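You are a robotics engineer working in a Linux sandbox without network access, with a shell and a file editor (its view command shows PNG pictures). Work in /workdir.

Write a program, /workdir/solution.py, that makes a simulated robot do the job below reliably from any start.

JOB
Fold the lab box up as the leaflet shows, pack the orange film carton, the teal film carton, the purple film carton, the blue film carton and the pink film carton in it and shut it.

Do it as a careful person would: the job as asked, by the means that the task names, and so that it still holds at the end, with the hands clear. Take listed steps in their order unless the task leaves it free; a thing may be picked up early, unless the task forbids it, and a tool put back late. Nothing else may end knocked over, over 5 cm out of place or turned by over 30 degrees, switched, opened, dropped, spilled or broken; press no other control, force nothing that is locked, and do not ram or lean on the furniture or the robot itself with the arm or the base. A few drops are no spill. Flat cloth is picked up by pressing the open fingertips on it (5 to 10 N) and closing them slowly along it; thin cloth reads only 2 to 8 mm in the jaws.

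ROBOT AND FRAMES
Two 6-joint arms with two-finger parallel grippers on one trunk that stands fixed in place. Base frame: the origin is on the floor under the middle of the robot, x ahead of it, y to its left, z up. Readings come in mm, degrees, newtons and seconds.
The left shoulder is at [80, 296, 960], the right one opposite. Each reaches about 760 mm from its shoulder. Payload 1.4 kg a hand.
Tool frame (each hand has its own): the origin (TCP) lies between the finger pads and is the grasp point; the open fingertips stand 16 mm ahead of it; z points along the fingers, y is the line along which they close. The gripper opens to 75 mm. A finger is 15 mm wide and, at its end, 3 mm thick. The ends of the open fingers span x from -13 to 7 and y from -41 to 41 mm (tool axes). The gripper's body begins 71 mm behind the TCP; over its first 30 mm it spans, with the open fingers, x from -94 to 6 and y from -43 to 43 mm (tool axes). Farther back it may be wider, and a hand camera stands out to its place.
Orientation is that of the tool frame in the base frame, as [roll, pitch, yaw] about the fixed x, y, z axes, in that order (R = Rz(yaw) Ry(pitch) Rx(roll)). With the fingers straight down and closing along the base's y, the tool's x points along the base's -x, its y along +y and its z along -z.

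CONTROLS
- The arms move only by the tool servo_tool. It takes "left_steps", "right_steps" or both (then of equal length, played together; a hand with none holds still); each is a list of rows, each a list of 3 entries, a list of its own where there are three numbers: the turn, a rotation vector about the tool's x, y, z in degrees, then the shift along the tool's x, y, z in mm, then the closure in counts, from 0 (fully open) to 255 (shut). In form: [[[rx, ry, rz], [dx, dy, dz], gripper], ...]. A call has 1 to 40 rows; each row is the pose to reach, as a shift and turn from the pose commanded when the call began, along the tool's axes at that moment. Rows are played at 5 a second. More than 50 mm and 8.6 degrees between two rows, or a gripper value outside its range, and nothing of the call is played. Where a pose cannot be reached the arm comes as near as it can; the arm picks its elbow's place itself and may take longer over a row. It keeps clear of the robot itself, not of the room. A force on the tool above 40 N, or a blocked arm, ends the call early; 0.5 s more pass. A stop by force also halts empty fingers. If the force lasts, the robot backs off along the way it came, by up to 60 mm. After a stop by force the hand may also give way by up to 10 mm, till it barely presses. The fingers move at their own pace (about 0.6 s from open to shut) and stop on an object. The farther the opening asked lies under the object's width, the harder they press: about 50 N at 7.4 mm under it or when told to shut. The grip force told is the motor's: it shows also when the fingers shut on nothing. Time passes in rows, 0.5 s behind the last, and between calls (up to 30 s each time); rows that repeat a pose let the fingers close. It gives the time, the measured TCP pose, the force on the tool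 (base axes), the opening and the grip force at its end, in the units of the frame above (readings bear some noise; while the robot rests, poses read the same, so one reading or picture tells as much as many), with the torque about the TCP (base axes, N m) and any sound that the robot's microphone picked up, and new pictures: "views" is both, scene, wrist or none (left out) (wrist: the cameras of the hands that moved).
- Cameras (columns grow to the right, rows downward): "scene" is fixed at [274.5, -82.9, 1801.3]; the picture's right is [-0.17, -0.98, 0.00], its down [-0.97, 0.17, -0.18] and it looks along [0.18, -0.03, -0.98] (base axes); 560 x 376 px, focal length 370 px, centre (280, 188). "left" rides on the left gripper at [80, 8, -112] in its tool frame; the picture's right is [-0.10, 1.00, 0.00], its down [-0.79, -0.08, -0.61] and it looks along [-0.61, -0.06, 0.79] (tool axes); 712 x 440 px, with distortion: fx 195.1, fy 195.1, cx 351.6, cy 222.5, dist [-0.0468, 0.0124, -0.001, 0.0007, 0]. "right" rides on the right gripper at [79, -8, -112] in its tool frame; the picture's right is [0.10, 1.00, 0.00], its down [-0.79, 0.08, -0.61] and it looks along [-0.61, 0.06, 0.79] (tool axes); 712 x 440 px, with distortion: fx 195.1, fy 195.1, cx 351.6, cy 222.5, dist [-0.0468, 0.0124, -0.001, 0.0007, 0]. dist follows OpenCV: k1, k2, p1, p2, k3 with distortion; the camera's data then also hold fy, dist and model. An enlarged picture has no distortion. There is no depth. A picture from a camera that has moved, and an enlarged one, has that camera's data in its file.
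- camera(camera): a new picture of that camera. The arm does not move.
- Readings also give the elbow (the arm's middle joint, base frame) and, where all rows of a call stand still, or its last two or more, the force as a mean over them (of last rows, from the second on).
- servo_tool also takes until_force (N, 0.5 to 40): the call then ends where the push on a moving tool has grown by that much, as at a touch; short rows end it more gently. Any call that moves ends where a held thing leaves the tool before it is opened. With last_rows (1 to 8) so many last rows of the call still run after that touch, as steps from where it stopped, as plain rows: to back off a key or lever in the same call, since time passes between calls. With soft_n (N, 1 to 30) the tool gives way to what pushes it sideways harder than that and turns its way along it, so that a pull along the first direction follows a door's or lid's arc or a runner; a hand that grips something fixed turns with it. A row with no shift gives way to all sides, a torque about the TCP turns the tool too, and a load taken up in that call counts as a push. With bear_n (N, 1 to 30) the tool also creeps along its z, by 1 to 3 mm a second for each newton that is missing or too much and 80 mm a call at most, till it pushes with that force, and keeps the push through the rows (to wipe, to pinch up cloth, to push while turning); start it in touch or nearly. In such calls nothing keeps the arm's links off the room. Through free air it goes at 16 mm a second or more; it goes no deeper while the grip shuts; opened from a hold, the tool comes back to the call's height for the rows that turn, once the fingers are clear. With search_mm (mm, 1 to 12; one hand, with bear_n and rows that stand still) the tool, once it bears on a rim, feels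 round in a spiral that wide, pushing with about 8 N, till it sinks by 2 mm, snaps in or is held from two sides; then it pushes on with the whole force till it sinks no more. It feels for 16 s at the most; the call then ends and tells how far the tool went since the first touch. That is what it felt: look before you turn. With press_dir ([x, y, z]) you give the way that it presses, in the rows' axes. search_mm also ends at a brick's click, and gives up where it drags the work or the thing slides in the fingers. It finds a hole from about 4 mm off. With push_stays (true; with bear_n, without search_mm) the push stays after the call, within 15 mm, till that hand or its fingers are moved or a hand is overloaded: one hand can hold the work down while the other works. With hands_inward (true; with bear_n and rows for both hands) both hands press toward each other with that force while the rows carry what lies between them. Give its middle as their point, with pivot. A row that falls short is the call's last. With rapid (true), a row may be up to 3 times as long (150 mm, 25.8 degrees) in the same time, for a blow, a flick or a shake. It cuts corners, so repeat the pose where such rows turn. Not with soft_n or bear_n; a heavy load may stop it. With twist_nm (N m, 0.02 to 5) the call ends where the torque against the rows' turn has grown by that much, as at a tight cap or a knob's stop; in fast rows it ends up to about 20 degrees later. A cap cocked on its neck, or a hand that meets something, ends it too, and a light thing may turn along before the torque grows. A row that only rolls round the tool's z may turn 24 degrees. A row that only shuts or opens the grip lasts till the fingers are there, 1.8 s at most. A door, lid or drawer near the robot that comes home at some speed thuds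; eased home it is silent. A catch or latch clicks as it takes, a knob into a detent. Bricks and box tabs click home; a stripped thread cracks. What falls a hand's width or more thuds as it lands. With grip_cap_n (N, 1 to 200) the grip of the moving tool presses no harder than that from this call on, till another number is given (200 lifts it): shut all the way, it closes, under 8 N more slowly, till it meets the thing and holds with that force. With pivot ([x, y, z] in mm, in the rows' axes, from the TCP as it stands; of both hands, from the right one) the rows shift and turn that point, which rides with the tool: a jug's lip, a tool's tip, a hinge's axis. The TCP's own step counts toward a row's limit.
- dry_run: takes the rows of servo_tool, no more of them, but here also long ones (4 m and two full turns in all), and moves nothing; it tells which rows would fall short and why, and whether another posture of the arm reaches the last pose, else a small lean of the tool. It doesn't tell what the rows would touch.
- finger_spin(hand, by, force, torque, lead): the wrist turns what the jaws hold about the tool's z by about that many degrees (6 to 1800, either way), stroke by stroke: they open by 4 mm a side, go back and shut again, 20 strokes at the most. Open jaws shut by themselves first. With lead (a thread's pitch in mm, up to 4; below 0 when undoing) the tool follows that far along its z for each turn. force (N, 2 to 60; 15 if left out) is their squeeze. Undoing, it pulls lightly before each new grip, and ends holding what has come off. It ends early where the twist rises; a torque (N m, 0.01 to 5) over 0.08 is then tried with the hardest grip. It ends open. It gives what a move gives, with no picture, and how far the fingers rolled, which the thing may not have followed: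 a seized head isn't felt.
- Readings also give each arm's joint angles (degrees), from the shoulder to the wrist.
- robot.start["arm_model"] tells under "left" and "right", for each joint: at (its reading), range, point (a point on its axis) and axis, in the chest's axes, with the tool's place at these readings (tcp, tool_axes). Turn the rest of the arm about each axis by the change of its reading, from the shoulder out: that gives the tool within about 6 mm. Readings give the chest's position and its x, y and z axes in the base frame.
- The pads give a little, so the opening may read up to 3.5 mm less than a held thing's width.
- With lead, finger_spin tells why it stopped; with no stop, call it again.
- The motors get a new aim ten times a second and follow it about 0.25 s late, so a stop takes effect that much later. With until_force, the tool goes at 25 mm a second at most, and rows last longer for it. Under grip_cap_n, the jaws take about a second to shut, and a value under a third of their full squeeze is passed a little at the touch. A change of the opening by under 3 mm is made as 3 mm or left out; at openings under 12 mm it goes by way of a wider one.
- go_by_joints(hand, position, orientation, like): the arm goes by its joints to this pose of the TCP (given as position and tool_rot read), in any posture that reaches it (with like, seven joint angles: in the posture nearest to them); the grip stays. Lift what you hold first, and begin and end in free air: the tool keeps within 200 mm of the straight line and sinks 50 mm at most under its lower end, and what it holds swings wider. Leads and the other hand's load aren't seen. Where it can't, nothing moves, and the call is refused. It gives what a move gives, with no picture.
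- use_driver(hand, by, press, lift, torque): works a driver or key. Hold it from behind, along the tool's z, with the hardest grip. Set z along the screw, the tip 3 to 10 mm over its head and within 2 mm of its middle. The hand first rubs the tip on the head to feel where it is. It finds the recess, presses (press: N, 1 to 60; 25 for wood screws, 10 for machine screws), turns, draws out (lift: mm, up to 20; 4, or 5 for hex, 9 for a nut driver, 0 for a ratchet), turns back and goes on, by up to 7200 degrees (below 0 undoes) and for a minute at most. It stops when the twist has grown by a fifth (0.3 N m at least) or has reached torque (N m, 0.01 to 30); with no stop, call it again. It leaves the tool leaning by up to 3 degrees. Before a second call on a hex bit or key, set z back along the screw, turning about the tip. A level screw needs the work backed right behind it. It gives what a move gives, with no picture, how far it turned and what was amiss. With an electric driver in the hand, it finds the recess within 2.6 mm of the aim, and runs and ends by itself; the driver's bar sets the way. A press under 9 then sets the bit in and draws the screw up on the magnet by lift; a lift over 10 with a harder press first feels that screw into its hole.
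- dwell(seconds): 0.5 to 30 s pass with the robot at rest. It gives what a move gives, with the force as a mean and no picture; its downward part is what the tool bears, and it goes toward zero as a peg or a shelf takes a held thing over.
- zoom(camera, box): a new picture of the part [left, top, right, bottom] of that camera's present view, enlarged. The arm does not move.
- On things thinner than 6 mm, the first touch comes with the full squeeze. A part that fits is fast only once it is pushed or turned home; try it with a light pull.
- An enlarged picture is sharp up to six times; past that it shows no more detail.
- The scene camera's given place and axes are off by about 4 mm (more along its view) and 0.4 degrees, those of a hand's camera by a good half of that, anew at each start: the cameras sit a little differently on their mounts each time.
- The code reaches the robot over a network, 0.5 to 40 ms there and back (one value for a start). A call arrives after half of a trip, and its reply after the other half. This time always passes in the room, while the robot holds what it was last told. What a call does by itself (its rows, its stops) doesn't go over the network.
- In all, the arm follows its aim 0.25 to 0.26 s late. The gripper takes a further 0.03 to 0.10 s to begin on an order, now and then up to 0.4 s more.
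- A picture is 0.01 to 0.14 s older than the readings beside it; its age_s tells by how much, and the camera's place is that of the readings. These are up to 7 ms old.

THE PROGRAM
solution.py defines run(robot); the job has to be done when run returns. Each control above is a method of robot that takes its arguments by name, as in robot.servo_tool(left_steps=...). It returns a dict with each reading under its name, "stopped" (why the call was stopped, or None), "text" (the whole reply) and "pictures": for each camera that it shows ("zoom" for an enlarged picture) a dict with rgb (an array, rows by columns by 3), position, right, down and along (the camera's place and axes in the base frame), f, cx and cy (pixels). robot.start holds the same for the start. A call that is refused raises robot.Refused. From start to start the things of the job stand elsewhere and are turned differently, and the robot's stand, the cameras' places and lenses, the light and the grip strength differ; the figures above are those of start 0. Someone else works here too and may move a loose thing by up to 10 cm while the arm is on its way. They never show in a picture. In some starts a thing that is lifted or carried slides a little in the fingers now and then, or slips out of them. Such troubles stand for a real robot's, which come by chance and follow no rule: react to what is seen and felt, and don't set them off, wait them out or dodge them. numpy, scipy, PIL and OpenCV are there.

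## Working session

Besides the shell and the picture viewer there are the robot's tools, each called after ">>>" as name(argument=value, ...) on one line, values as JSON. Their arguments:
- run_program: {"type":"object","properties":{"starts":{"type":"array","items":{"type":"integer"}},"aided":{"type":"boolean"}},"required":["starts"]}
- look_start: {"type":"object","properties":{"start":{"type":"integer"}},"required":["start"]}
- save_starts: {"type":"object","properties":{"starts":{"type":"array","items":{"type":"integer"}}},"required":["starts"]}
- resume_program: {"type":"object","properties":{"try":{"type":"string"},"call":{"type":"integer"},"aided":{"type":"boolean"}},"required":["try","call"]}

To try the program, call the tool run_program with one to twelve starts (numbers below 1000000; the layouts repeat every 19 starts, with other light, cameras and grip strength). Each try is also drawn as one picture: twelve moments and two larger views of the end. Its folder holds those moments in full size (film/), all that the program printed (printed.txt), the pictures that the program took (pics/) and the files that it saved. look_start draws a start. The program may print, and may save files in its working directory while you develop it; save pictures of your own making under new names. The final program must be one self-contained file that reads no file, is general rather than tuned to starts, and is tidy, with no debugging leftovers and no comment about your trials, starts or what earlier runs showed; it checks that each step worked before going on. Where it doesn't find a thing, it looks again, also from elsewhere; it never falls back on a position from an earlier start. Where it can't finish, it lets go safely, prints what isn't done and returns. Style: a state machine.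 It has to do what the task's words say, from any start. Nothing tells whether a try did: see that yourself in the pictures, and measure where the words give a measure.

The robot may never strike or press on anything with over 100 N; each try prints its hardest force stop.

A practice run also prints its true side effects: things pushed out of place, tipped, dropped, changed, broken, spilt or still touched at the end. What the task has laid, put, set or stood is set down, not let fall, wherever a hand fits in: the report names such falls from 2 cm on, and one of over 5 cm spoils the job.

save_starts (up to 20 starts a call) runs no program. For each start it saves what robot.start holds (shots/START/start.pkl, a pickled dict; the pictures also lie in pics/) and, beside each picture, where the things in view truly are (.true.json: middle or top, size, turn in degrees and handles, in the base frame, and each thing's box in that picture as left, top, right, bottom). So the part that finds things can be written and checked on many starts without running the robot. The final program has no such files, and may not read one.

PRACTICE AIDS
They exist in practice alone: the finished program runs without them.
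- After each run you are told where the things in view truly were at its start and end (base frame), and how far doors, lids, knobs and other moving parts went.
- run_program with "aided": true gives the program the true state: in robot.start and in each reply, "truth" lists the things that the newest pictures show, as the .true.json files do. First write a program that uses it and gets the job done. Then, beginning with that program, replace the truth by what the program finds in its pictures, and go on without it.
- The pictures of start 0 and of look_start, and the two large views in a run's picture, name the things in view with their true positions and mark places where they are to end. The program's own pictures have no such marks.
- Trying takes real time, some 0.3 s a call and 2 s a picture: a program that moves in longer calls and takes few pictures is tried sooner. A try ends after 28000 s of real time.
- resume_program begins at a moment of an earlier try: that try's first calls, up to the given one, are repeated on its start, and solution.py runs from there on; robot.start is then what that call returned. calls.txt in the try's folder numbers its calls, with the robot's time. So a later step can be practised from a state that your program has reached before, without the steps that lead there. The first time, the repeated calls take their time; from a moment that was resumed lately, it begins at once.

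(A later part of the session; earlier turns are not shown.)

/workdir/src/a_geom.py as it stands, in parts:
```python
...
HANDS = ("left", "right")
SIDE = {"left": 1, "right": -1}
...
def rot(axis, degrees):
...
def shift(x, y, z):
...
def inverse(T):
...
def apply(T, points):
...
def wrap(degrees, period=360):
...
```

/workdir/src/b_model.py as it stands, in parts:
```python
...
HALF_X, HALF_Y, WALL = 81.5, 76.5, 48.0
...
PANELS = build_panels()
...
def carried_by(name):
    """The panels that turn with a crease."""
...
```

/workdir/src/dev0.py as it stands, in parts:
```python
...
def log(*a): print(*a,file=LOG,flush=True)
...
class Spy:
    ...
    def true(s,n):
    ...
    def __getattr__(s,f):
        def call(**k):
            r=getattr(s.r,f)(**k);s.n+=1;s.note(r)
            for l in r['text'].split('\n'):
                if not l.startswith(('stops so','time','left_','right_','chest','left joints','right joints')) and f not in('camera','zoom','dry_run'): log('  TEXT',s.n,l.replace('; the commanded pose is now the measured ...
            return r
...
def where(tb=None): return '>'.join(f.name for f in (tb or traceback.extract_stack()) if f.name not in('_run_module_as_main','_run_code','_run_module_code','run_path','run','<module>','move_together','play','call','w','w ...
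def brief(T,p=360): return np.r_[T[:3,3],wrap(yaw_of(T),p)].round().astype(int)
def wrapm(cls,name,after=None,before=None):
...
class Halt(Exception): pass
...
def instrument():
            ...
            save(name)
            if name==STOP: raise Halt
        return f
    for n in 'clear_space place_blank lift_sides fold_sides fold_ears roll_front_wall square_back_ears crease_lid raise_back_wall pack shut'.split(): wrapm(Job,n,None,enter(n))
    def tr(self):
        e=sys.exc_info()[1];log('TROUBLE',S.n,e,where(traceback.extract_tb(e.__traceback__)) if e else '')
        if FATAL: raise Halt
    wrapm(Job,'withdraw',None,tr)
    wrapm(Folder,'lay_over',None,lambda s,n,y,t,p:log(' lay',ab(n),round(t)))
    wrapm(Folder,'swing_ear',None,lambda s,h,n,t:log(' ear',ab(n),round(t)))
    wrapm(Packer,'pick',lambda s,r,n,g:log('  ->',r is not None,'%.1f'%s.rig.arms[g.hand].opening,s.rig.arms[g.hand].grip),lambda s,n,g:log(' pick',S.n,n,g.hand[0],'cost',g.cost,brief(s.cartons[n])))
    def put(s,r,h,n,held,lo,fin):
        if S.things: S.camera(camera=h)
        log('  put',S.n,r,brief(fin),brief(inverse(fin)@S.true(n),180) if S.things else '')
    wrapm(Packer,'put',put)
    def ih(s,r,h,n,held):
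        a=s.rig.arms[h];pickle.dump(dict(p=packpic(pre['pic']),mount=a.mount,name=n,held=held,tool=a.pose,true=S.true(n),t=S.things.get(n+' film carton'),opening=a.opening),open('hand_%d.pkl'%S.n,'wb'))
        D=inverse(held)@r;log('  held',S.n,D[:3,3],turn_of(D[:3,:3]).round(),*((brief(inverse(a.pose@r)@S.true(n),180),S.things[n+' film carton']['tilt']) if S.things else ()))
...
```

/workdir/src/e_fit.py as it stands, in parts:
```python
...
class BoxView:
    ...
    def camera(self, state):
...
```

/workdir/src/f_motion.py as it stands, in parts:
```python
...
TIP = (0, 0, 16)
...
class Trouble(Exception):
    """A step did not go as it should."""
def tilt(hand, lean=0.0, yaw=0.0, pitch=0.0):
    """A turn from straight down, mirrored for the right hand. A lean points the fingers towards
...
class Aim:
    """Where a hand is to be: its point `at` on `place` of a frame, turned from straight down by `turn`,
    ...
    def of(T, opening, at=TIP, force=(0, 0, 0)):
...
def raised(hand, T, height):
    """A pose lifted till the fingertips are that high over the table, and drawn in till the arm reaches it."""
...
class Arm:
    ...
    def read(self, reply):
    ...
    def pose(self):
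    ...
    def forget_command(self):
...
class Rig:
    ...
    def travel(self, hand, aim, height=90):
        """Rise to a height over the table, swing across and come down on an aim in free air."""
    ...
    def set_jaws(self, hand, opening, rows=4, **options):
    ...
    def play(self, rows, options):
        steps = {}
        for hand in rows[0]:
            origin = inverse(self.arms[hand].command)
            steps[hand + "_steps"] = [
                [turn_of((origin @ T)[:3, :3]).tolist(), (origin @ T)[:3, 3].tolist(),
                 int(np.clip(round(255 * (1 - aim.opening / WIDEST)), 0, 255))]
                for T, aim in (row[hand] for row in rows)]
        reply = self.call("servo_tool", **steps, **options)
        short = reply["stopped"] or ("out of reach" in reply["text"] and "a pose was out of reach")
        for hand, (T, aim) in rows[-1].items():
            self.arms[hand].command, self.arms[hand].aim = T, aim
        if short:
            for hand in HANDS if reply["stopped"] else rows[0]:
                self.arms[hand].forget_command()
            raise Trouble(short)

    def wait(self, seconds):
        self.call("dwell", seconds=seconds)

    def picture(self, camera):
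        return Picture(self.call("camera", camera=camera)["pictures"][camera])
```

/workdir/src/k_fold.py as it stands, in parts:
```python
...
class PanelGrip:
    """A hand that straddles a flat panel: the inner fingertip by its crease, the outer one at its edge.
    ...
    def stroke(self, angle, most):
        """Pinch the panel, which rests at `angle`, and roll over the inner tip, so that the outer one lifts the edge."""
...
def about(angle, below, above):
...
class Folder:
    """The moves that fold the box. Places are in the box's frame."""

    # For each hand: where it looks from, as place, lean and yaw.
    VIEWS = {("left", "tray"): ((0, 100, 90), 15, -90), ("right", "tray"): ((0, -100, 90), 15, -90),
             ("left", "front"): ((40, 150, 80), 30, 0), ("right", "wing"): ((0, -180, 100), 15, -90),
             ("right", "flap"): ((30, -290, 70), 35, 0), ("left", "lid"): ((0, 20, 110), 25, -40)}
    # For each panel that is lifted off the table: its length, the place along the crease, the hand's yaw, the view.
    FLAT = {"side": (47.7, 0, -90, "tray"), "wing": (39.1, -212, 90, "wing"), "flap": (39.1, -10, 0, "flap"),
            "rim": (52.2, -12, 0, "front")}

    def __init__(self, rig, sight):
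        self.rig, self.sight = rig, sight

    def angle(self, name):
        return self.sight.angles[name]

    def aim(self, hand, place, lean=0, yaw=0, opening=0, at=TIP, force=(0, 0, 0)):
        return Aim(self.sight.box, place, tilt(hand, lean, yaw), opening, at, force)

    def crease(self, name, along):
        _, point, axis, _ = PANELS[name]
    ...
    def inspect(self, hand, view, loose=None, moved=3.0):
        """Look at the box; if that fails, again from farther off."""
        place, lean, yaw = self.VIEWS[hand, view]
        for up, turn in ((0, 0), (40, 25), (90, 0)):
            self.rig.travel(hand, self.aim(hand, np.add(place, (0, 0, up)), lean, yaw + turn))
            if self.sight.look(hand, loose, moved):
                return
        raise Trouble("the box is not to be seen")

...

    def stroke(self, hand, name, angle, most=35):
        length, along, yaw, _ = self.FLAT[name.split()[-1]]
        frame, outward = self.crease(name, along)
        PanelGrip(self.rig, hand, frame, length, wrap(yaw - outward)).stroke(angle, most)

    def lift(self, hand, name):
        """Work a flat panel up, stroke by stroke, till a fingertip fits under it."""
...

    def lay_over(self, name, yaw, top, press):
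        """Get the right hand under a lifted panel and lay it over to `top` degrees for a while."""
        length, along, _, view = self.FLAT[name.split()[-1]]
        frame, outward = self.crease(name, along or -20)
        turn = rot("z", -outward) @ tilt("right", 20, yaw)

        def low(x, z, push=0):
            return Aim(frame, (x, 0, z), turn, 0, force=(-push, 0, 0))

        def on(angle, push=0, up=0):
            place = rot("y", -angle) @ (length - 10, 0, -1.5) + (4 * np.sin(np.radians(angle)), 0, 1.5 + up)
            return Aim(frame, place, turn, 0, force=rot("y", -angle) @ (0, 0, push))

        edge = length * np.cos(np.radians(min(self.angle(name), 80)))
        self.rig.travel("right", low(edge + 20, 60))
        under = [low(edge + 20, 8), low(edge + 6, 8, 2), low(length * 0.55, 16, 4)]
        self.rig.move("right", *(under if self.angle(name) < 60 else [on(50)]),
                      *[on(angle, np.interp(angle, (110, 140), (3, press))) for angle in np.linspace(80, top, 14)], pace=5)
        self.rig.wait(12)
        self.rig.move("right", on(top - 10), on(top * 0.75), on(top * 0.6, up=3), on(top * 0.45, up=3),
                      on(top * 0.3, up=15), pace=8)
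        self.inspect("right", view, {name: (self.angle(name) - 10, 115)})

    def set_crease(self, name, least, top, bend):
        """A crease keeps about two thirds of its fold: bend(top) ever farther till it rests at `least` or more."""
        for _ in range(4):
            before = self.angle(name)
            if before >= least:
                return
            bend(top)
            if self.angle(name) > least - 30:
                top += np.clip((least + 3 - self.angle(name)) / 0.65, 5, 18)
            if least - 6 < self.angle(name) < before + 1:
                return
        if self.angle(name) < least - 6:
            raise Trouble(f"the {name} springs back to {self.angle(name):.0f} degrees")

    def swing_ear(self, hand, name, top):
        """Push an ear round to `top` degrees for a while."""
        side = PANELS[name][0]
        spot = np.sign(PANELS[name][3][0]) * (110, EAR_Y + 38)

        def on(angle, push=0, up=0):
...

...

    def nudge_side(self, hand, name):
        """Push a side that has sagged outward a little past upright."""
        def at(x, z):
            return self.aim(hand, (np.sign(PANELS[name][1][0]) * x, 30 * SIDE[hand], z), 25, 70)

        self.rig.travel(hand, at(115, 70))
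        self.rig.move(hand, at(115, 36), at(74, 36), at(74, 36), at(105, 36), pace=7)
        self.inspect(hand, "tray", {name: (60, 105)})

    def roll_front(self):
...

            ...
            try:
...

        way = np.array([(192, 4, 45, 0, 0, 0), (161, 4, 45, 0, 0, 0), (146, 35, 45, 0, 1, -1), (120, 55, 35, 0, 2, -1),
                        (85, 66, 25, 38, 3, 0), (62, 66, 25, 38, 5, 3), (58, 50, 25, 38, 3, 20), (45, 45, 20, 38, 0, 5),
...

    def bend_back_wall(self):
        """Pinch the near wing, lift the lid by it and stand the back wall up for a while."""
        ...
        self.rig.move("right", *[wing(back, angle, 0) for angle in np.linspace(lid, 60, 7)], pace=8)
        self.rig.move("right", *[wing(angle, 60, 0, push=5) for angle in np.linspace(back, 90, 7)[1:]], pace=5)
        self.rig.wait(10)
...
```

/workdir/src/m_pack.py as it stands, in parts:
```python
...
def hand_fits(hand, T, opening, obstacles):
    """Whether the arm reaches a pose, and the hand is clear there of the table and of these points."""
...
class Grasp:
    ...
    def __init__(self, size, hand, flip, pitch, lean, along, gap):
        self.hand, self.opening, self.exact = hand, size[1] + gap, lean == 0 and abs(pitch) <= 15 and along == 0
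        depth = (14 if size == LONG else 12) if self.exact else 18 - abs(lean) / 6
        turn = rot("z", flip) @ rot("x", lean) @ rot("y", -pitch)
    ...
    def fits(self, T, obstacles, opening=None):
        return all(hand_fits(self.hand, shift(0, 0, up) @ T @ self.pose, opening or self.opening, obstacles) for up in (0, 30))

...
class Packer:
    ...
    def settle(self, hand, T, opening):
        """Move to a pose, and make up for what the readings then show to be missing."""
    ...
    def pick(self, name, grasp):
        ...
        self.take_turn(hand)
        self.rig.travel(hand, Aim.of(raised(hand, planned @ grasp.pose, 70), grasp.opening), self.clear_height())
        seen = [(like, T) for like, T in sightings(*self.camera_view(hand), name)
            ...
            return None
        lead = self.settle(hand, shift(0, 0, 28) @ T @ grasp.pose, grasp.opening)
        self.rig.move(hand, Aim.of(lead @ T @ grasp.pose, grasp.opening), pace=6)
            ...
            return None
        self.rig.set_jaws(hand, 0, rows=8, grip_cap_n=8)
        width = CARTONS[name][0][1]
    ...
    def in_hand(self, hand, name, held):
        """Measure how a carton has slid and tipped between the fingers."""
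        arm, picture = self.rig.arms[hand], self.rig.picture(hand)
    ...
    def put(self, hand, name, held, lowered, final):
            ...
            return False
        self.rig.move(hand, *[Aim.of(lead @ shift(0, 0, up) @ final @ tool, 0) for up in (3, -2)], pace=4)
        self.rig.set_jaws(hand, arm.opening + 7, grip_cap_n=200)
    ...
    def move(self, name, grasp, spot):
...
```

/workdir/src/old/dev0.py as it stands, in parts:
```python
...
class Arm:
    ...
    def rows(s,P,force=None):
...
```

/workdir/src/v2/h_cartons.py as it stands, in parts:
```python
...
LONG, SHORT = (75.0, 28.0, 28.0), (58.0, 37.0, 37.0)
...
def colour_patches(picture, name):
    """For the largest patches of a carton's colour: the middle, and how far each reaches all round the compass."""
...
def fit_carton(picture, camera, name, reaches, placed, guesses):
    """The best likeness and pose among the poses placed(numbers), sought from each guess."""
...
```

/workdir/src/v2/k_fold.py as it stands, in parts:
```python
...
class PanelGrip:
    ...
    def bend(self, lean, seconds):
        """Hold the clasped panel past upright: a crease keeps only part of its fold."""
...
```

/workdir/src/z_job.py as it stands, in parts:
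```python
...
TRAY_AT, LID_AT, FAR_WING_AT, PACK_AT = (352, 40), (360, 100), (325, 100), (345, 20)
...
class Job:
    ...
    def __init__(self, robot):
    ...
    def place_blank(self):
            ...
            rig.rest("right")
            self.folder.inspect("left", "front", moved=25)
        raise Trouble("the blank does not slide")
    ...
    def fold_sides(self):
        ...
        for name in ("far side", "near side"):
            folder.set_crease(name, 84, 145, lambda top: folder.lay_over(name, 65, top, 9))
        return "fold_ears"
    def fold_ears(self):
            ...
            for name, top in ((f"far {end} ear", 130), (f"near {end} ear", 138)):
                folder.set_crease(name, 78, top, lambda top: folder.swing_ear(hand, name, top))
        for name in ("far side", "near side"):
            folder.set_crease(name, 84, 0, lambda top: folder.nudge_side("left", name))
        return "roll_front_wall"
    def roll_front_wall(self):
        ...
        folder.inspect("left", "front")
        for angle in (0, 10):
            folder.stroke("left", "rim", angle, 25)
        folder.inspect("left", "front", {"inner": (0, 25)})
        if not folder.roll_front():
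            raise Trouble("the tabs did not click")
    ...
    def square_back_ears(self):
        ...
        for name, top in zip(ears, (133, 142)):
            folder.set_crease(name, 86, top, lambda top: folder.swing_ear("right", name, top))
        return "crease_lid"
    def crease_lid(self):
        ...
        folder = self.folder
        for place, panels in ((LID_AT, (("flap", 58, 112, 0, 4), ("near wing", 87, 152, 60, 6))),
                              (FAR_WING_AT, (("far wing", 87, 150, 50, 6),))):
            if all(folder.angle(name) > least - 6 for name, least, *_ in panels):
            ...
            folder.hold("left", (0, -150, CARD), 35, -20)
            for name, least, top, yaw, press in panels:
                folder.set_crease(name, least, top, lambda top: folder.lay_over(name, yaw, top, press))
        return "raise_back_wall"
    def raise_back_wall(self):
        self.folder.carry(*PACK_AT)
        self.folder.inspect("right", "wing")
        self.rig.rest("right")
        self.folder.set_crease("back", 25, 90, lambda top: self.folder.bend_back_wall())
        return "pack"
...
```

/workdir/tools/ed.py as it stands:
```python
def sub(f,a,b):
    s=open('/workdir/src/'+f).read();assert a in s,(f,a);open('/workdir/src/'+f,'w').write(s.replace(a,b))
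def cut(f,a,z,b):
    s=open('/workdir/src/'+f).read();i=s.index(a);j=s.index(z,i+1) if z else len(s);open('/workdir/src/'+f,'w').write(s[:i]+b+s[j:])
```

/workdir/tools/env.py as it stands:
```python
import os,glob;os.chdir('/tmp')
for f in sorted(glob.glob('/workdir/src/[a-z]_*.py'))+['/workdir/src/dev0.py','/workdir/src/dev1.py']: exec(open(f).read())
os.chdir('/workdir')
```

```bash
cd /workdir && python3 - <<'E'
exec(open('tools/ed.py').read())
sub('k_fold.py',"def lay_over(self, name, yaw, top, press):","def lay_over(self, name, top):")
sub('k_fold.py','''        turn = rot("z", -outward) @ tilt("right", 20, yaw)
''','''        *posture, press = self.LAYING[name]
        turn = rot("z", -outward) @ tilt("right", *posture)
''')
sub('k_fold.py','''            "rim": (52.2, -12, 0, "front")}
''','''            "rim": (52.2, -12, 0, "front")}
    # For each panel that is laid over: the right hand's lean, yaw and pitch, and its push at the end.
    LAYING = {"far side": (20, 65, 0, 9), "near side": (22, 50, -12, 9), "flap": (20, 0, 0, 4),
              "near wing": (20, 55, -5, 6), "far wing": (20, 50, 0, 6)}
''')
sub('k_fold.py',"{name: (self.angle(name) - 10, 115)})","{name: (self.angle(name) - 10, 115), **{ear: (-30, 4) for ear in carried_by(name)[1:]}})")
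sub('k_fold.py',"bend(top) ever","bend(name, top) ever")
sub('k_fold.py',"            bend(top)\n","            bend(name, top)\n")
sub('k_fold.py','''def swing_ear(self, hand, name, top):
        """Push an ear round to `top` degrees for a while."""
        side = PANELS[name][0]''','''def swing_ear(self, name, top):
        """Push an ear round to `top` degrees for a while."""
        side, hand = PANELS[name][0], "left" if "front" in name else "right"''')
sub('k_fold.py','''def nudge_side(self, hand, name):
        """Push a side that has sagged outward a little past upright."""
        def at(x, z):
            return self.aim(hand, (np.sign(PANELS[name][1][0]) * x, 30 * SIDE[hand], z), 25, 70)

        self.rig.travel(hand, at(115, 70))
        self.rig.move(hand, at(115, 36), at(74, 36), at(74, 36), at(105, 36), pace=7)
        self.inspect(hand, "tray", {name: (60, 105)})''','''def nudge_side(self, name, top):
        """Push a side that has sagged outward a little past upright."""
        def at(x, z=36):
            return self.aim("left", (np.sign(PANELS[name][1][0]) * x, 30, z), 25, 70)

        pushed = at(HALF_X + 3 - 36 * np.tan(np.radians(min(top, 120) - 90)))
        self.rig.travel("left", at(115, 70))
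        self.rig.move("left", at(115), pushed, pushed, at(105), pace=7)
        self.inspect("left", "tray", {name: (60, 105)})''')
sub('z_job.py',"84, 145, lambda top: folder.lay_over(name, 65, top, 9))","82, 152, folder.lay_over)")
sub('z_job.py',"lambda top: folder.swing_ear(hand, name, top))","folder.swing_ear)")
sub('z_job.py','lambda top: folder.swing_ear("right", name, top))',"folder.swing_ear)")
sub('z_job.py','84, 0, lambda top: folder.nudge_side("left", name))',"82, 106, folder.nudge_side)")
sub('z_job.py','''((LID_AT, (("flap", 58, 112, 0, 4), ("near wing", 87, 152, 60, 6))),
                              (FAR_WING_AT, (("far wing", 87, 150, 50, 6),))):''','''((LID_AT, [("flap", 58, 112), ("near wing", 87, 152)]), (FAR_WING_AT, [("far wing", 87, 150)])):''')
sub('z_job.py','''            for name, least, top, yaw, press in panels:
                folder.set_crease(name, least, top, lambda top: folder.lay_over(name, yaw, top, press))''','''            for panel in panels:
                folder.set_crease(*panel, folder.lay_over)''')
sub('dev0.py',"lambda s,n,y,t,p:","lambda s,n,t:");sub('dev0.py',"lambda s,h,n,t:log(' ear'","lambda s,n,t:log(' ear'")
cut('f_motion.py','''        short = reply["stopped"] or''',"    def wait",'''        for hand, (T, aim) in rows[-1].items():
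            self.arms[hand].command, self.arms[hand].aim = T, aim
        if reply["stopped"]:
            for arm in self.arms.values():
                arm.forget_command()
            raise Trouble(reply["stopped"])
        for hand, (T, aim) in rows[-1].items():
            if f"{hand} hand out of reach" in reply["text"]:
                self.arms[hand].forget_command()
                if np.linalg.norm((self.arms[hand].pose - aim.pose)[:3, 3]) > 20:
                    raise Trouble("a pose was out of reach")

''')
sub('dev0.py',"l.replace('; the commanded pose is now the measured one','')[:150]","l.replace('the commanded pose is now the measured one','CPM').replace(', approached as far as the arm can','')[:170]")
# grasp
sub('m_pack.py',"hand, size[1] + gap, lean","hand, size[1] + gap + abs(lean) / 3, lean")
sub('m_pack.py',"depth = (14 if size == LONG else 12) if self.exact else 18 - abs(lean) / 6","depth = 17 if self.exact else size[2] * 0.7 - abs(lean) / 7")
cut('m_pack.py',"        lead = self.settle(hand, shift(0, 0, 28)","        self.rig.set_jaws(hand, 0, rows=8",'''        lead = self.settle(hand, T @ grasp.pose @ shift(0, 0, -36), grasp.opening)
        self.rig.move(hand, *[Aim.of(lead @ T @ grasp.pose, grasp.opening)] * 2, pace=6)
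        log("   short", (apply(arm.pose, TIP) - apply(T @ grasp.pose, TIP)).round(), arm.force.round())
        if arm.pose[2, 3] - arm.aim.pose[2, 3] > 10:
            return None
''')
cut('m_pack.py','''        """Measure how a carton has slid''',"    def put(",'''        """Measure how far a carton has slid along the fingers."""
        arm, picture = self.rig.arms[hand], self.rig.picture(hand)
        if arm.opening < 15:
            raise Trouble(f"the {name} carton slipped out")
        fits = [fit_carton(picture, arm.mount, name, reaches, lambda p: held @ shift(p[0], 0, 0), [(0.1,)])
                for _, reaches in colour_patches(picture, name)[-1:]]
        return next((T for like, T in fits if like > 0.5), held)

''')
sub('m_pack.py',"return all(hand_fits(self.hand, shift(0, 0, up) @ T @ self.pose, opening or self.opening, obstacles) for up in (0, 30))","tool = T @ self.pose\n        return all(hand_fits(self.hand, U, opening or self.opening, obstacles)\n                   for U in (tool, shift(0, 0, 30) @ tool, tool @ shift(0, 0, -36)))")
sub('m_pack.py',"raised(hand, planned @ grasp.pose, 70)","raised(hand, planned @ grasp.pose @ shift(0, 0, -50), 70)")
sub('m_pack.py',"for up in (3, -2)], pace=4)","for up in (3, -4, -4)], pace=4)")
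E
./mk 'FROM="077_start5@260"'
```

```text
(no output)
```

>>> resume_program(try="077_start5", call=260, aided=true)

```text
start 5: the program ran to its end; ended at 923 s after 150 calls; force stops 0; side effects: lab box is still touched; picture: runs/078_start5/film.png
truly, at the start (base frame, mm): lab box middle [328.0, 95.0, 741.0], turned 176.0 degrees; orange film carton middle [562.0, 38.0, 754.0], turned 94.0 degrees; lab box inside top [328.0, 93.0, 743.0], turned 176.0 degrees; teal film carton middle [519.0, -58.0, 754.0], turned 64.0 degrees; purple film carton middle [525.0, 155.0, 754.0], turned 114.0 degrees; blue film carton middle [514.0, -151.0, 758.0], turned -91.0 degrees; pink film carton middle [354.0, -290.0, 758.0], turned -5.0 degrees; lab box front wall middle [336.0, 196.0, 741.0], turned to -0.0 degrees (shut 90.0, open 0.0); lab box wall top middle [338.0, 223.0, 741.0], turned to -0.0 degrees (shut 90.0, open 0.0); lab box inner wall middle [340.0, 250.0, 741.0], turned to 0.0 degrees (shut 90.0, open 0.0); lab box left front ear middle [441.0, 190.0, 741.0], turned to -0.0 degrees (shut 90.0, open 0.0); lab box left side middle [434.0, 87.0, 741.0], turned to -0.0 degrees (shut 90.0, open 0.0); lab box right front ear middle [230.0, 205.0, 741.0], turned to -0.0 degrees (shut 90.0, open 0.0); lab box right side middle [223.0, 103.0, 741.0], turned to -0.0 degrees (shut 90.0, open 0.0); lab box lid flap middle [307.0, -191.0, 741.0], turned to 0.0 degrees (shut 90.0, open 0.0); lab box lid middle [314.0, -101.0, 741.0], turned to 0.0 degrees (shut 90.0, open 0.0)
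truly, at the end (base frame, mm): lab box middle [371.0, 46.0, 741.0], turned -175.0 degrees; orange film carton middle [459.0, 291.0, 754.0], turned -89.0 degrees; lab box inside top [371.0, 44.0, 743.0], turned -175.0 degrees; teal film carton middle [422.0, -317.0, 754.0], turned 45.0 degrees; purple film carton middle [541.0, 154.0, 754.0], turned -89.0 degrees; blue film carton middle [497.0, -311.0, 758.0], turned 92.0 degrees; pink film carton middle [556.0, -285.0, 758.0], turned -88.0 degrees; lab box right front ear middle [310.0, 116.0, 768.0], turned to 85.3 degrees (shut 90.0, open 0.0); lab box back wall middle [380.0, -54.0, 742.0], turned to 0.0 degrees (shut 90.0, open 0.0); lab box right back ear middle [321.0, -36.0, 768.0], turned to 83.0 degrees (shut 90.0, open 0.0); lab box front wall middle [362.0, 146.0, 742.0], turned to -0.0 degrees (shut 90.0, open 0.0); lab box left back ear middle [435.0, -24.0, 768.0], turned to 84.2 degrees (shut 90.0, open 0.0); lab box wall top middle [359.0, 174.0, 742.0], turned to 1.4 degrees (shut 90.0, open 0.0); lab box right side middle [288.0, 38.0, 766.0], turned to 85.0 degrees (shut 90.0, open 0.0); lab box inner wall middle [357.0, 200.0, 744.0], turned to 4.7 degrees (shut 90.0, open 0.0); lab box left front ear middle [419.0, 129.0, 768.0], turned to 80.4 degrees (shut 90.0, open 0.0)
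truly, parts that move: lab box front wall turns from 90 (shut) to 0 (open) degrees: -0 at the start, -0.1 to 0.3 on the way, -0 at the end; lab box wall top turns from 90 (shut) to 0 (open) degrees: -0 at the start, -0 to 15.2 on the way, 1.4 at the end; lab box inner wall turns from 90 (shut) to 0 (open) degrees: 0 at the start, -1.3 to 15.9 on the way, 4.7 at the end; lab box left front ear turns from 90 (shut) to 0 (open) degrees: -0 at the start, -13.7 to 136 on the way, 80.4 at the end; lab box left side turns from 90 (shut) to 0 (open) degrees: -0 at the start, -0 to 141.1 on the way, 84.3 at the end; lab box right front ear turns from 90 (shut) to 0 (open) degrees: -0 at the start, -17.1 to 143.8 on the way, 85.3 at the end; lab box right side turns from 90 (shut) to 0 (open) degrees: -0 at the start, -0 to 142.1 on the way, 85 at the end; lab box lid flap turns from 90 (shut) to 0 (open) degrees: 0 at the start, 0 to 0 on the way, 0 at the end
```

```bash
cd /workdir && ./lg
```

```text
== runs/078_start5
# fold_sides 261 t=480
 lay FS 152
  look 274 r  0.91 130  FS 83/84 FFE -8/-1 FBE -1/-1
 lay NS 152
  look 282 r  0.95 140 [-2 -4  1] NS 49/28 NFE -13/0 NBE -5/0
 lay NS 152
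  look 290 r  0.95 103 [-4 -4  0] NS 91/85 NFE -13/-6 NBE -2/-6
# fold_ears 290 t=599
 ear FBE 130
  look 298 r  1.00 118 [-5 -2  0] FS 72/? FBE 77/76 NFE -13/-6
 ear FBE 137
  look 306 r  1.00 118 [-5 -2  0] FS 70/? FBE 85/84 NFE -13/-6
 ear NBE 138
  look 314 r  0.99 131 [-5 -2  0] NS 83/75 NFE -13/-6 NBE 91/83
  look 322 r  0.85 150 [-6 -1  0] NS 83/75 NBE 91/83
 ear FFE 130
  look 332 l  0.99 133  FS 76/? FFE 80/80 NS 82/75 NBE 90/83
 ear NFE 138
  look 340 l  1.00 140  NS 75/72 NFE 87/85 NBE 89/83
  look 346 l  1.00 140  FS 86/84 NBE 89/83
  look 352 l  1.00 138  NS 88/85 NBE 89/83
# roll_front_wall 352 t=803
  look 355 l  1.00 163  NBE 89/83
  look 380 l  1.00 153  inner 6/3 NBE 89/83
TROUBLE 409 the tabs did not click roll_front_wall
END 410 t=923 inner 5 FFE 80 FS 84 NFE 85 NS 85 FBE 84 NBE 83
```

```bash
cd /workdir && grep -n -i "rim\b\|'rim'\|52.2\|124.6" src/x1.py src/e[0-9].py | cut -c1-260 | head -12; sed -n 135,155p src/x1.py | cut -c1-220; python3 tools/ov.py 0.8 078:380,282
```

```text
src/x1.py:40:W3=['front','rim','inner']
src/x1.py:51:    F=crease(S.B,'rim',-12);g=PanelGrip(rig,h,F,52.2,-90);g.rep=lambda t:log('  ',S.angs(*W3),g.arm.grip)
src/x1.py:76:def rim(rig):
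src/e4.py:5:    def P(phi,psi,Y,panel='inner'): return apply(panel_poses({'front':phi,'rim':psi/2,'inner':psi/2})[panel],(-12,Y,0))
def back_wall(rig):
    h='right';a=rig.arms[h];S.peek((0,0,0));B=S.B
    def rep(t): log(t,S.angs(*L5),tipB(rig,h),a.opening,a.force,S.box())
    def A(t,o,up=0,f=0):
        P=panel_poses({'back':t})['lid'];return Aim(B@P,(-76,-195,18+up),rot('x',40)@rot('z',90),o,force=(0,0,f))
    rig.move(h,A(0,24,60));rig.recover(h);rig.move(h,A(0,24),pace=10);rig.move(h,*[A(0,0)]*4);rep('pinch')
    rig.move(h,*[A(t,0,f=min(2,t/10)) for t in range(5,51,5)],pace=8);rig.wait(6);rep('lift')
    rig.move(h,*[A(t,0) for t in range(45,19,-5)],*[A(20,24)]*3,A(20,24,60),pace=10);rep('free')
    rig.move(h,Aim(B,(0,-310,130),rot('x',45),0),lid_aim(B,5,0,175,55),lid_aim(B,5,0,125,55))
    rig.move(h,*[lid_aim(B,t,0,np.interp(t,(20,90),(125,60)),np.interp(t,(20,90),(55,40)),np.interp(t,(20,90),(0,2))) for t in range(10,91,10)],pace=8);rig.wait(8);rep('up');wsnap(rig,'left')
    rig.move(h,*[lid_aim(B,t,0,np.interp(t,(20,90),(125,60)),np.interp(t,(20,90),(55,40))) for t in range(80,9,-10)],pace=12);rep('rest');save(rig)
def shut(rig):
    h='right';a=rig.arms[h];S.peek((0,0,0));B=S.B
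    def rep(t): log(t,S.angs(*L5),tipB(rig,h),a.force,S.box())
    press_on(rig,'left',(0,84),rot('x',-30),opening=0,z=0,force=12)
    rig.move(h,*[lid_aim(B,t,0,np.interp(t,(20,90),(125,60)),np.interp(t,(20,90),(55,40)),np.interp(t,(20,90),(0,2))) for t in range(10,91,10)],pace=8);rep(0)
    for l in (20,35,45,60,72,80,90):
        rig.move(h,lid_aim(B,90,l,60,40-l/3,4,1 if l<40 else -1),pace=3);rep(l)
        if l>40: wsnap(rig,'left')
    rig.move(h,lid_aim(B,90,90,60,10,12),pace=3);rig.wait(10);rep('press');wsnap(rig,'left');save(rig)
    rig.move(h,lid_aim(B,90,90,60,10),lid_aim(B,90,90,60,10,off=80),pace=5);rig.wait(3);rep('off');wsnap(rig,'left')
```

View /workdir/view/m.png

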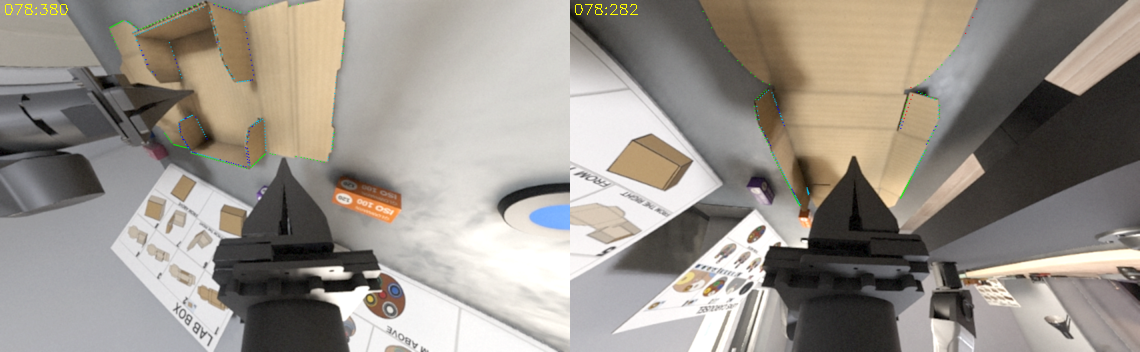

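```bash
cd /workdir && sed -n 76,90p src/x1.py | cut -c1-240; grep -n -A14 "def stroke" src/v2/*.py src/x1.py | cut -d- -f3- | cut -c1-170 | head -36
```

```text
def rim(rig):
    h='left';B=S.B;a=rig.arms[h]
    def rep(t): log(t,S.angs(*W3),tipB(rig,h,(0,a.opening/2,16)),a.opening,a.grip,a.force,S.box()[:2])
    def A(Y,z,lean,o,fy,fz): return Aim(B,(-10,Y,z),rot('x',-lean),o,(0,o/2,16),(0,-fy,-fz))
    rig.move(h,A(185,45,45,32,0,0),A(185,5,45,32,0,0))
    through(rig,h,A,[(185,5,45,32,0,0),(185,2,45,32,0,1),(165,2,45,32,2,1),(152,3,0,32,2,10),(128,3,0,4,2,10),(126,3,0,0,0,6),(126,4,-25,0,0,5)],rep);rig.wait(8);rep('')
    through(rig,h,A,[(78+48*np.cos(f),3+48*np.sin(f),-25-f*10,0,2*np.sin(f),-2*np.cos(f)) for f in np.radians([0,20,40,60])],rep);rig.wait(5)
    T=a.aim.pose;rig.move(h,*[Aim.of(T,30)]*3,Aim.of(T@shift(0,15,-65),30));rep('free');wsnap(rig,h);save(rig)
def roll2(rig):
    h='left';B=S.B;a=rig.arms[h]
    def rep(t): log(t,S.angs(*W3),S.angs(*E4),tipB(rig,h,(0,a.opening/2,16)),a.opening,a.grip,a.force,S.box()[:2])
    def A(Y,z,lean,o,fy,fz): return Aim(B,(-10,Y,z),rot('x',-lean),o,(0,o/2,16),(0,-fy,-fz))
    rig.move(h,A(120,110,0,28,0,0),A(170,80,45,28,0,0),A(160,12,45,28,0,0))
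    through(rig,h,A,[(160,12,45,28,0,0),(125,12,45,28,1,0),(108,25,45,28,2,-1),(92,38,45,32,2,-1),(80,40,45,40,3,0),(80,35,20,40,2,6),(79,16,0,40,0,5),(79,16,0,20,0,3),(78,16,0,8,0,3),(78,14,0,11.2,0,3)],rep)
    wsnap(rig,h);save(rig)
```

```bash
cd /workdir && sed -n 49,56p src/x1.py | cut -c1-240; grep -l "def roll" runs/0[56]*/* 2>/dev/null | head -3; grep -n "def " src/x1.py | cut -d'(' -f1 | tr '\n' ' '; grep -h "inner wall turns\|wall top turns" -r runs/05*/*.txt | head -3; ls src/v1 src/v2; grep -n -A22 "^def ratchet\|    def ratchet\|    def stroke" src/v2/* src/x1.py | cut -c1-190 | head -30
```

```text
def front(rig):
    h='left';a=rig.arms[h]
    F=crease(S.B,'rim',-12);g=PanelGrip(rig,h,F,52.2,-90);g.rep=lambda t:log('  ',S.angs(*W3),g.arm.grip)
    rig.move(h,g.aim(-3,65,up=90))
    for th in (0,10):
        g.land(th);g.rock(th,25);log('rest',S.angs(*W3),S.box())
    rig.move(h,g.aim(-3,0,up=70));save(rig)
def roll(rig):
1:def crease 3:def stand_up 5:    def rep 17:def let_go 20:def park 21:def press_on 24:def ear 27:    def A 33:def snap 35:def wsnap 37:def nudge_side 41:def push_over 43:    def A 49:def front 56:def roll 58:    def A 68:def through 76:def rim 78:    def rep 79:    def A 84:def roll2 86:    def rep 87:    def A 92:def ratchet 101:def lay_over 103:    def A 110:def carry 113:def drag 115:    def A 122:def lay_over 124:    def A 133:def lid_aim 135:def back_wall 137:    def rep 138:    def A 146:def shut 148:    def rep 156:def lay_over 158:    def A 169:def back_wall 171:    def rep 172:    def A 181:def shut 183:    def rep 185:    def A 190:def lift 191:def back_wall 194:    def rep 195:    def W 203:def shut 205:    def rep 207:    def R 215:    def F 222:def shut 224:    def rep 226:    def R 236:    def F 243:def shut 245:    def rep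 247:    def R 258:    def F src/v1:
a_geom.py
b_model.py
b_tail.py
c_picture.py
d_tips.py
dev0.py
dev1.py
e1.py
e2.py
e3.py
e4.py
e5.py
e6.py
e7.py
e8.py
f_motion.py
k_fold.py
x1.py

src/v2:
a_geom.py
b_model.py
c_picture.py
d_tips.py
dev0.py
dev1.py
e1.py
e2.py
e3.py
e4.py
e5.py
e6.py
e7.py
e8.py
e_fit.py
f_motion.py
g_sight.py
h_cartons.py
k_fold.py
s1.py
x1.py
src/v2/x1.py:92:def ratchet(rig,h,name,length,yawB,along=0,need=30):
src/v2/x1.py-93-    F=crease(S.B,name,along);g=PanelGrip(rig,h,F,length,wrap(yawB+yaw_of(S.B)-yaw_of(F)));a=g.arm;out=[]
src/v2/x1.py-94-    g.rep=lambda t:out.append('%s F%.0f'%(S.angs(name),a.grip))
src/v2/x1.py-95-    rig.move(h,g.aim(-3,length+20,up=70))
src/v2/x1.py-96-    for k in range(5):
src/v2/x1.py-97-        th=S.angs(name)[0] or 0
src/v2/x1.py-98-        if th>=need: break
src/v2/x1.py-99-        g.frame=crease(S.B,name,along);g.land(th);g.rock(th,35);log(name,k,th,'|',' | '.join(out),S.box());out.clear()
src/v2/x1.py-100-    rig.move(h,g.aim(-3,length+10,up=70));log('  rest',th)
src/v2/x1.py-101-def lay_over(rig,h,name,length,turn,top=160,along=0,press=8):
src/v2/x1.py-102-    F=crease(S.B,name,along);turn=F[:3,:3].T@S.B[:3,:3]@turn
src/v2/x1.py-103-    def A(t,f=0,up=0,out=0):
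src/v2/x1.py-104-        R=rot('y',-t);r=length-np.interp(t,(45,90),(0,10));s=np.sin(np.radians(t))
src/v2/x1.py-105-        return Aim(F,R@(r,0,-1.5)+(4*s+out,0,1.5+up-np.interp(t,(45,90),(9,0))),turn,0,force=R@(0,0,f))
src/v2/x1.py-106-    t0=max(25,S.ang[name]);rig.move(h,A(t0,up=65,out=10),A(t0,out=10))
src/v2/x1.py-107-    rig.move(h,*[A(t,np.interp(t,(t0,50,120,top),(1,3,3,press))) for t in np.linspace(t0,top,24)],pace=5);rig.wait(12)
src/v2/x1.py-108-    log(name,top,S.angs(name),S.box(),rig.arms[h].force,apply(inverse(F)@rig.arms[h].pose,TIP))
src/v2/x1.py-109-    rig.move(h,A(top-10),A(top*.75),A(top*.6,up=3),A(top*.45,up=3),A(top*.3,up=15),A(top*.3,up=60),pace=8);log('  rest',S.angs(name))
src/v2/x1.py-110-def carry(rig,B1):
src/v2/x1.py-111-    h='left';B=S.B;A=lambda B,z,o:Aim(B,(0,73,z),np.eye(3),o)
src/v2/x1.py-112-    rig.move(h,A(B,100,35),A(B,15,35));rig.move(h,*[A(B,15,0)]*5,grip_cap_n=200);rig.move(h,A(B,17,0),A(B1,17,0),A(B1,15,0),pace=8);rig.move(h,*[A(B1,15,35)]*3,A(B1,100,35))
src/v2/x1.py-113-def drag(rig,W,F=4,mu=.7):
src/v2/x1.py-114-    S.peek((0,0,0));B=S.B;P={'left':(20,90),'right':(20,-130)};b=S.box();paths={}
--
src/x1.py:92:def ratchet(rig,h,name,length,yawB,along=0,need=30):
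src/x1.py-93-    F=crease(S.B,name,along);g=PanelGrip(rig,h,F,length,wrap(yawB+yaw_of(S.B)-yaw_of(F)));a=g.arm;out=[]
src/x1.py-94-    g.rep=lambda t:out.append('%s F%.0f'%(S.angs(name),a.grip))
src/x1.py-95-    rig.move(h,g.aim(-3,length+20,up=70))
src/x1.py-96-    for k in range(5):
src/x1.py-97-        th=S.angs(name)[0] or 0
```

```bash
cd /workdir && python3 - <<'E'
exec(open('tools/ed.py').read())
cut('k_fold.py',"    VIEWS = {","    def __init__(self, rig, sight)",'''    VIEWS = {"left": {"tray": ((0, 100, 90), 15, -90), "near side": ((-50, 70, 85), 20, -15), "far side": ((75, 90, 85), 15, -95),
                      "rim": ((40, 150, 80), 30, 0), "lid": ((0, 20, 110), 25, -40)},
             "right": {"tray": ((0, -100, 90), 15, -90), "near side": ((-50, -70, 85), 20, -15), "far side": ((60, -90, 85), 15, -95),
                       "near wing": ((-45, -240, 80), 25, -15), "far wing": ((65, -230, 85), 20, -95), "flap": ((30, -290, 70), 35, 0)}}
    # For each panel that is lifted off the table: its length, the place along the crease and the hand's yaw.
    FLAT = {"side": (47.7, 0, -90), "wing": (39.1, -212, 90), "flap": (39.1, -10, 0), "rim": (52.2, -12, 0)}
    # For each panel that is laid over: the right hand's lean, yaw and pitch, and its push at the end.
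    LAYING = {"far side": (20, 65, 0, 9), "near side": (24, -90, -2, 9), "flap": (20, 0, 0, 4),
              "near wing": (20, 62, 0, 6), "far wing": (20, 50, 0, 6)}

''')
sub('k_fold.py',"self.VIEWS[hand, view]","self.VIEWS[hand][view]")
for f in('k_fold.py','z_job.py'): sub(f,'inspect("left", "front"','inspect("left", "rim"')
sub('z_job.py','inspect("right", "wing")','inspect("right", "near wing")')
sub('k_fold.py',"length, along, yaw, _ =","length, along, yaw =");sub('k_fold.py',"length, along, _, view =","length, along, _ =")
sub('k_fold.py','self.inspect("right", view, {','self.inspect("right", name, {');sub('k_fold.py',"along or -20","along or -33")
cut('k_fold.py',"    def stroke(self, hand","    def lay_over",'''    def lift(self, hand, name, least=30, most=35):
        """Work a flat panel up, stroke by stroke, till a fingertip fits under it."""
        length, along, yaw = self.FLAT[name.split()[-1]]
        for _ in range(7):
            if self.angle(name) > least:
                return
            frame, outward = self.crease(name, along)
            PanelGrip(self.rig, hand, frame, length, wrap(yaw - outward)).stroke(max(self.angle(name), 0), most)
            self.inspect(hand, name, {name: about(self.angle(name), 6, 30)})
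        raise Trouble(f"the {name} does not come up")

''')
cut('z_job.py',"        for angle in (0, 10):","        if not folder.roll_front",'        folder.lift("left", "rim", 11, 27)\n')
sub('k_fold.py',"(192, 4, 45, 0, 0, 0), (161, 4, 45, 0, 0, 0)","(192, 2, 45, 0, 0, 1), (159, 2, 45, 0, 1, 1)")
E
python3 tools/dry.py full 5 | cut -c1-150 | head -20; ./mk 'FROM="077_start5@260"'
```

```text
Traceback (most recent call last):
  File "/workdir/tools/dry.py", line 52, in <module>
    try: JOB.run('clear_space')
         ~~~~~~~^^^^^^^^^^^^^^^
  File "<string>", line 23, in run
  File "<string>", line 215, in raise_back_wall
  File "<string>", line 155, in set_crease
TypeError: Job.raise_back_wall.<locals>.<lambda>() takes 1 positional argument but 2 were given
```

>>> resume_program(try="077_start5", call=260, aided=true)

```text
start 5: the program ran to its end; ended at 885 s after 152 calls; force stops 1, the hardest at 46 N; side effects: lab box is still touched; lab box inner is still touched; picture: runs/079_start5/film.png
truly, at the start (base frame, mm): lab box middle [328.0, 95.0, 741.0], turned 176.0 degrees; orange film carton middle [562.0, 38.0, 754.0], turned 94.0 degrees; lab box inside top [328.0, 93.0, 743.0], turned 176.0 degrees; teal film carton middle [519.0, -58.0, 754.0], turned 64.0 degrees; purple film carton middle [525.0, 155.0, 754.0], turned 114.0 degrees; blue film carton middle [514.0, -151.0, 758.0], turned -91.0 degrees; pink film carton middle [354.0, -290.0, 758.0], turned -5.0 degrees; lab box front wall middle [336.0, 196.0, 741.0], turned to -0.0 degrees (shut 90.0, open 0.0); lab box wall top middle [338.0, 223.0, 741.0], turned to -0.0 degrees (shut 90.0, open 0.0); lab box inner wall middle [340.0, 250.0, 741.0],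 turned to 0.0 degrees (shut 90.0, open 0.0); lab box left front ear middle [441.0, 190.0, 741.0], turned to -0.0 degrees (shut 90.0, open 0.0); lab box left side middle [434.0, 87.0, 741.0], turned to -0.0 degrees (shut 90.0, open 0.0); lab box right front ear middle [230.0, 205.0, 741.0], turned to -0.0 degrees (shut 90.0, open 0.0); lab box right side middle [223.0, 103.0, 741.0], turned to -0.0 degrees (shut 90.0, open 0.0); lab box lid flap middle [307.0, -191.0, 741.0], turned to 0.0 degrees (shut 90.0, open 0.0); lab box lid middle [314.0, -101.0, 741.0], turned to 0.0 degrees (shut 90.0, open 0.0)
truly, at the end (base frame, mm): lab box middle [366.0, 44.0, 741.0], turned -177.0 degrees; orange film carton middle [459.0, 291.0, 754.0], turned -89.0 degrees; lab box inside top [366.0, 42.0, 743.0], turned -177.0 degrees; teal film carton middle [422.0, -317.0, 754.0], turned 45.0 degrees; purple film carton middle [541.0, 154.0, 754.0], turned -89.0 degrees; blue film carton middle [497.0, -311.0, 758.0], turned 92.0 degrees; pink film carton middle [556.0, -285.0, 758.0], turned -88.0 degrees; lab box wall top middle [361.0, 134.0, 788.0], turned to 89.1 degrees (shut 90.0, open 0.0); lab box back wall middle [372.0, -57.0, 742.0], turned to 0.0 degrees (shut 90.0, open 0.0); lab box right back ear middle [316.0, -36.0, 765.0], turned to 83.5 degrees (shut 90.0, open 0.0); lab box inner wall middle [362.0, 107.0, 789.0], turned to 21.5 degrees (shut 90.0, open 0.0); lab box right front ear middle [310.0, 112.0, 766.0], turned to 94.0 degrees (shut 90.0, open 0.0); lab box front wall middle [361.0, 129.0, 764.0], turned to 69.1 degrees (shut 90.0, open 0.0); lab box left back ear middle [426.0, -31.0, 765.0], turned to 79.9 degrees (shut 90.0, open 0.0); lab box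 right side middle [285.0, 39.0, 766.0], turned to 90.0 degrees (shut 90.0, open 0.0); lab box left front ear middle [414.0, 119.0, 765.0], turned to 92.4 degrees (shut 90.0, open 0.0)
truly, parts that move: lab box front wall turns from 90 (shut) to 0 (open) degrees: -0 at the start, -0.1 to 93.1 on the way, 69.1 at the end; lab box wall top turns from 90 (shut) to 0 (open) degrees: -0 at the start, -0.7 to 93.1 on the way, 89.1 at the end; lab box inner wall turns from 90 (shut) to 0 (open) degrees: 0 at the start, 0 to 50.6 on the way, 21.5 at the end; lab box left front ear turns from 90 (shut) to 0 (open) degrees: -0 at the start, -11.6 to 135.9 on the way, 92.4 at the end; lab box left side turns from 90 (shut) to 0 (open) degrees: -0 at the start, -0 to 140.1 on the way, 83.8 at the end; lab box right front ear turns from 90 (shut) to 0 (open) degrees: -0 at the start, -0.6 to 145 on the way, 94 at the end; lab box right side turns from 90 (shut) to 0 (open) degrees: -0 at the start, -0 to 134.5 on the way, 90 at the end; lab box lid flap turns from 90 (shut) to 0 (open) degrees: 0 at the start, 0 to 0 on the way, 0 at the end
```

```bash
cd /workdir && ./lg
```

```text
== runs/079_start5
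# fold_sides 261 t=480
 lay FS 152
  look 274 r  0.91 112  FS 84/83 FFE -13/-1 FBE 1/-1
 lay NS 152
  TIGHT 277 {'gap': -14, 'body': -7} go>fold_sides>set_crease>lay_over
  TIGHT 279 {'gap': -10} go>fold_sides>set_crease>lay_over
  look 282 r  0.99 171  FFE -13/-1 NS 85/80 NFE -1/-1 NBE 0/-1
# fold_ears 282 t=555
 ear FBE 130
  look 290 r  1.00 119  FS 71/? FBE 78/80
 ear NBE 138
  look 298 r  1.00 132  NS 77/71 NBE 88/84
  look 306 r  0.86 149 [-5 -1  0] NS 77/71
 ear FFE 130
  look 316 l  1.00 133  FS 76/? FFE 80/80
 ear NFE 138
  look 324 l  1.00 142  NS 70/67 NFE 86/86
  look 330 l  1.00 142  FS 86/84
  look 336 l  1.00 138  NS 83/80
# roll_front_wall 336 t=728
  look 353 l  1.00 146  rim 5/-1
  look 367 l  1.00 142  rim 9/0
  look 381 l  1.00 145  rim 15/0
  TEXT 409 stopped in row 2 (left hand): the force on the tool passed its limit at 46 N (the readings are from after the stop); CPM go>roll_front_wall>roll_front>go
TROUBLE 411 the tabs did not click roll_front_wall
END 412 t=885 front 69 rim 89 inner 22 FFE 92 FS 84 NFE 94 NS 90 FBE 80 NBE 84
```

```bash
cd /workdir && tail -1 runs/079_start5/calls.txt; python3 - <<'E'
exec(open('tools/ed.py').read())
sub('z_job.py',"lambda top: self.folder.bend_back_wall())","self.folder.bend_back_wall)")
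sub('k_fold.py',"def bend_back_wall(self):","def bend_back_wall(self, name, top):")
sub('k_fold.py',"np.linspace(back, 90, 7)","np.linspace(back, min(top, 100), 7)")
E
cat >> src/dev1.py <<'E'
def trace(fn,names,hands='l',cam='left'):
    """log after each move inside function fn"""
    def a(rig,r,*a,**k):
        w=where()
        if fn not in w or 'travel' in w: return
        S.camera(camera=cam);B=inverse(S.true('lab box'));o=[]
        for h in HANDS:
            if h[0] in hands: m=rig.arms[h];o+=[h[0],apply(B@m.aim.pose,m.aim.at).round().astype(int),apply(B@m.pose,m.aim.at).round().astype(int),'o%.0f'%m.opening,m.force.round().astype(int)]
        log('  ',S.n,[round(S.ang[n]) if n in S.seen else None for n in names],*o,brief(S.true('lab box'))[[0,1,3]])
    wrapm(Rig,'move_together',a)
E
./mk 'FROM="079_start5@336";trace("roll_front>",["front","rim","inner","far side","near side","far front ear","near front ear"])'
```

```text
412 885.5 s camera
```

>>> resume_program(try="079_start5", call=336, aided=true)

```text
start 5: the program ran to its end; ended at 951 s after 131 calls; force stops 0; side effects: lab box is still touched; lab box inner is still touched; picture: runs/080_start5/film.png
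truly, at the start (base frame, mm): lab box middle [328.0, 95.0, 741.0], turned 176.0 degrees; orange film carton middle [562.0, 38.0, 754.0], turned 94.0 degrees; lab box inside top [328.0, 93.0, 743.0], turned 176.0 degrees; teal film carton middle [519.0, -58.0, 754.0], turned 64.0 degrees; purple film carton middle [525.0, 155.0, 754.0], turned 114.0 degrees; blue film carton middle [514.0, -151.0, 758.0], turned -91.0 degrees; pink film carton middle [354.0, -290.0, 758.0], turned -5.0 degrees; lab box front wall middle [336.0, 196.0, 741.0], turned to -0.0 degrees (shut 90.0, open 0.0); lab box wall top middle [338.0, 223.0, 741.0], turned to -0.0 degrees (shut 90.0, open 0.0); lab box inner wall middle [340.0, 250.0, 741.0], turned to 0.0 degrees (shut 90.0, open 0.0); lab box left front ear middle [441.0, 190.0, 741.0], turned to -0.0 degrees (shut 90.0, open 0.0); lab box left side middle [434.0, 87.0, 741.0], turned to -0.0 degrees (shut 90.0, open 0.0); lab box right front ear middle [230.0, 205.0, 741.0], turned to -0.0 degrees (shut 90.0, open 0.0); lab box right side middle [223.0, 103.0, 741.0], turned to -0.0 degrees (shut 90.0, open 0.0); lab box lid flap middle [307.0, -191.0, 741.0], turned to 0.0 degrees (shut 90.0, open 0.0); lab box lid middle [314.0, -101.0, 741.0], turned to 0.0 degrees (shut 90.0, open 0.0)
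truly, at the end (base frame, mm): lab box middle [367.0, 49.0, 741.0], turned -177.0 degrees; orange film carton middle [459.0, 291.0, 754.0], turned -89.0 degrees; lab box inside top [367.0, 47.0, 743.0], turned -177.0 degrees; teal film carton middle [422.0, -317.0, 754.0], turned 45.0 degrees; purple film carton middle [541.0, 154.0, 754.0], turned -89.0 degrees; blue film carton middle [497.0, -311.0, 758.0], turned 92.0 degrees; pink film carton middle [556.0, -285.0, 758.0], turned -88.0 degrees; lab box inner wall middle [364.0, 110.0, 767.0], turned to 62.5 degrees (shut 90.0, open 0.0); lab box back wall middle [371.0, -52.0, 742.0], turned to 0.0 degrees (shut 90.0, open 0.0); lab box wall top middle [363.0, 123.0, 789.0], turned to 96.3 degrees (shut 90.0, open 0.0); lab box right back ear middle [316.0, -30.0, 766.0], turned to 83.4 degrees (shut 90.0, open 0.0); lab box right front ear middle [311.0, 120.0, 766.0], turned to 89.5 degrees (shut 90.0, open 0.0); lab box front wall middle [363.0, 126.0, 766.0], turned to 88.7 degrees (shut 90.0, open 0.0); lab box left back ear middle [425.0, -27.0, 765.0], turned to 79.9 degrees (shut 90.0, open 0.0); lab box right side middle [285.0, 45.0, 766.0], turned to 89.9 degrees (shut 90.0, open 0.0); lab box left side middle [448.0, 52.0, 766.0], turned to 89.9 degrees (shut 90.0, open 0.0)
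truly, parts that move: lab box front wall turns from 90 (shut) to 0 (open) degrees: -0 at the start, -0.1 to 93.2 on the way, 88.7 at the end; lab box wall top turns from 90 (shut) to 0 (open) degrees: -0 at the start, -0 to 99.2 on the way, 96.3 at the end; lab box inner wall turns from 90 (shut) to 0 (open) degrees: 0 at the start, -1.3 to 62.5 on the way, 62.5 at the end; lab box left front ear turns from 90 (shut) to 0 (open) degrees: -0 at the start, -11.6 to 135.9 on the way, 89.5 at the end; lab box left side turns from 90 (shut) to 0 (open) degrees: -0 at the start, -0 to 140.1 on the way, 89.9 at the end; lab box right front ear turns from 90 (shut) to 0 (open) degrees: -0 at the start, -0.6 to 145 on the way, 89.5 at the end; lab box right side turns from 90 (shut) to 0 (open) degrees: -0 at the start, -0 to 134.5 on the way, 89.9 at the end; lab box lid flap turns from 90 (shut) to 0 (open) degrees: 0 at the start, 0 to 0 on the way, 0 at the end
```

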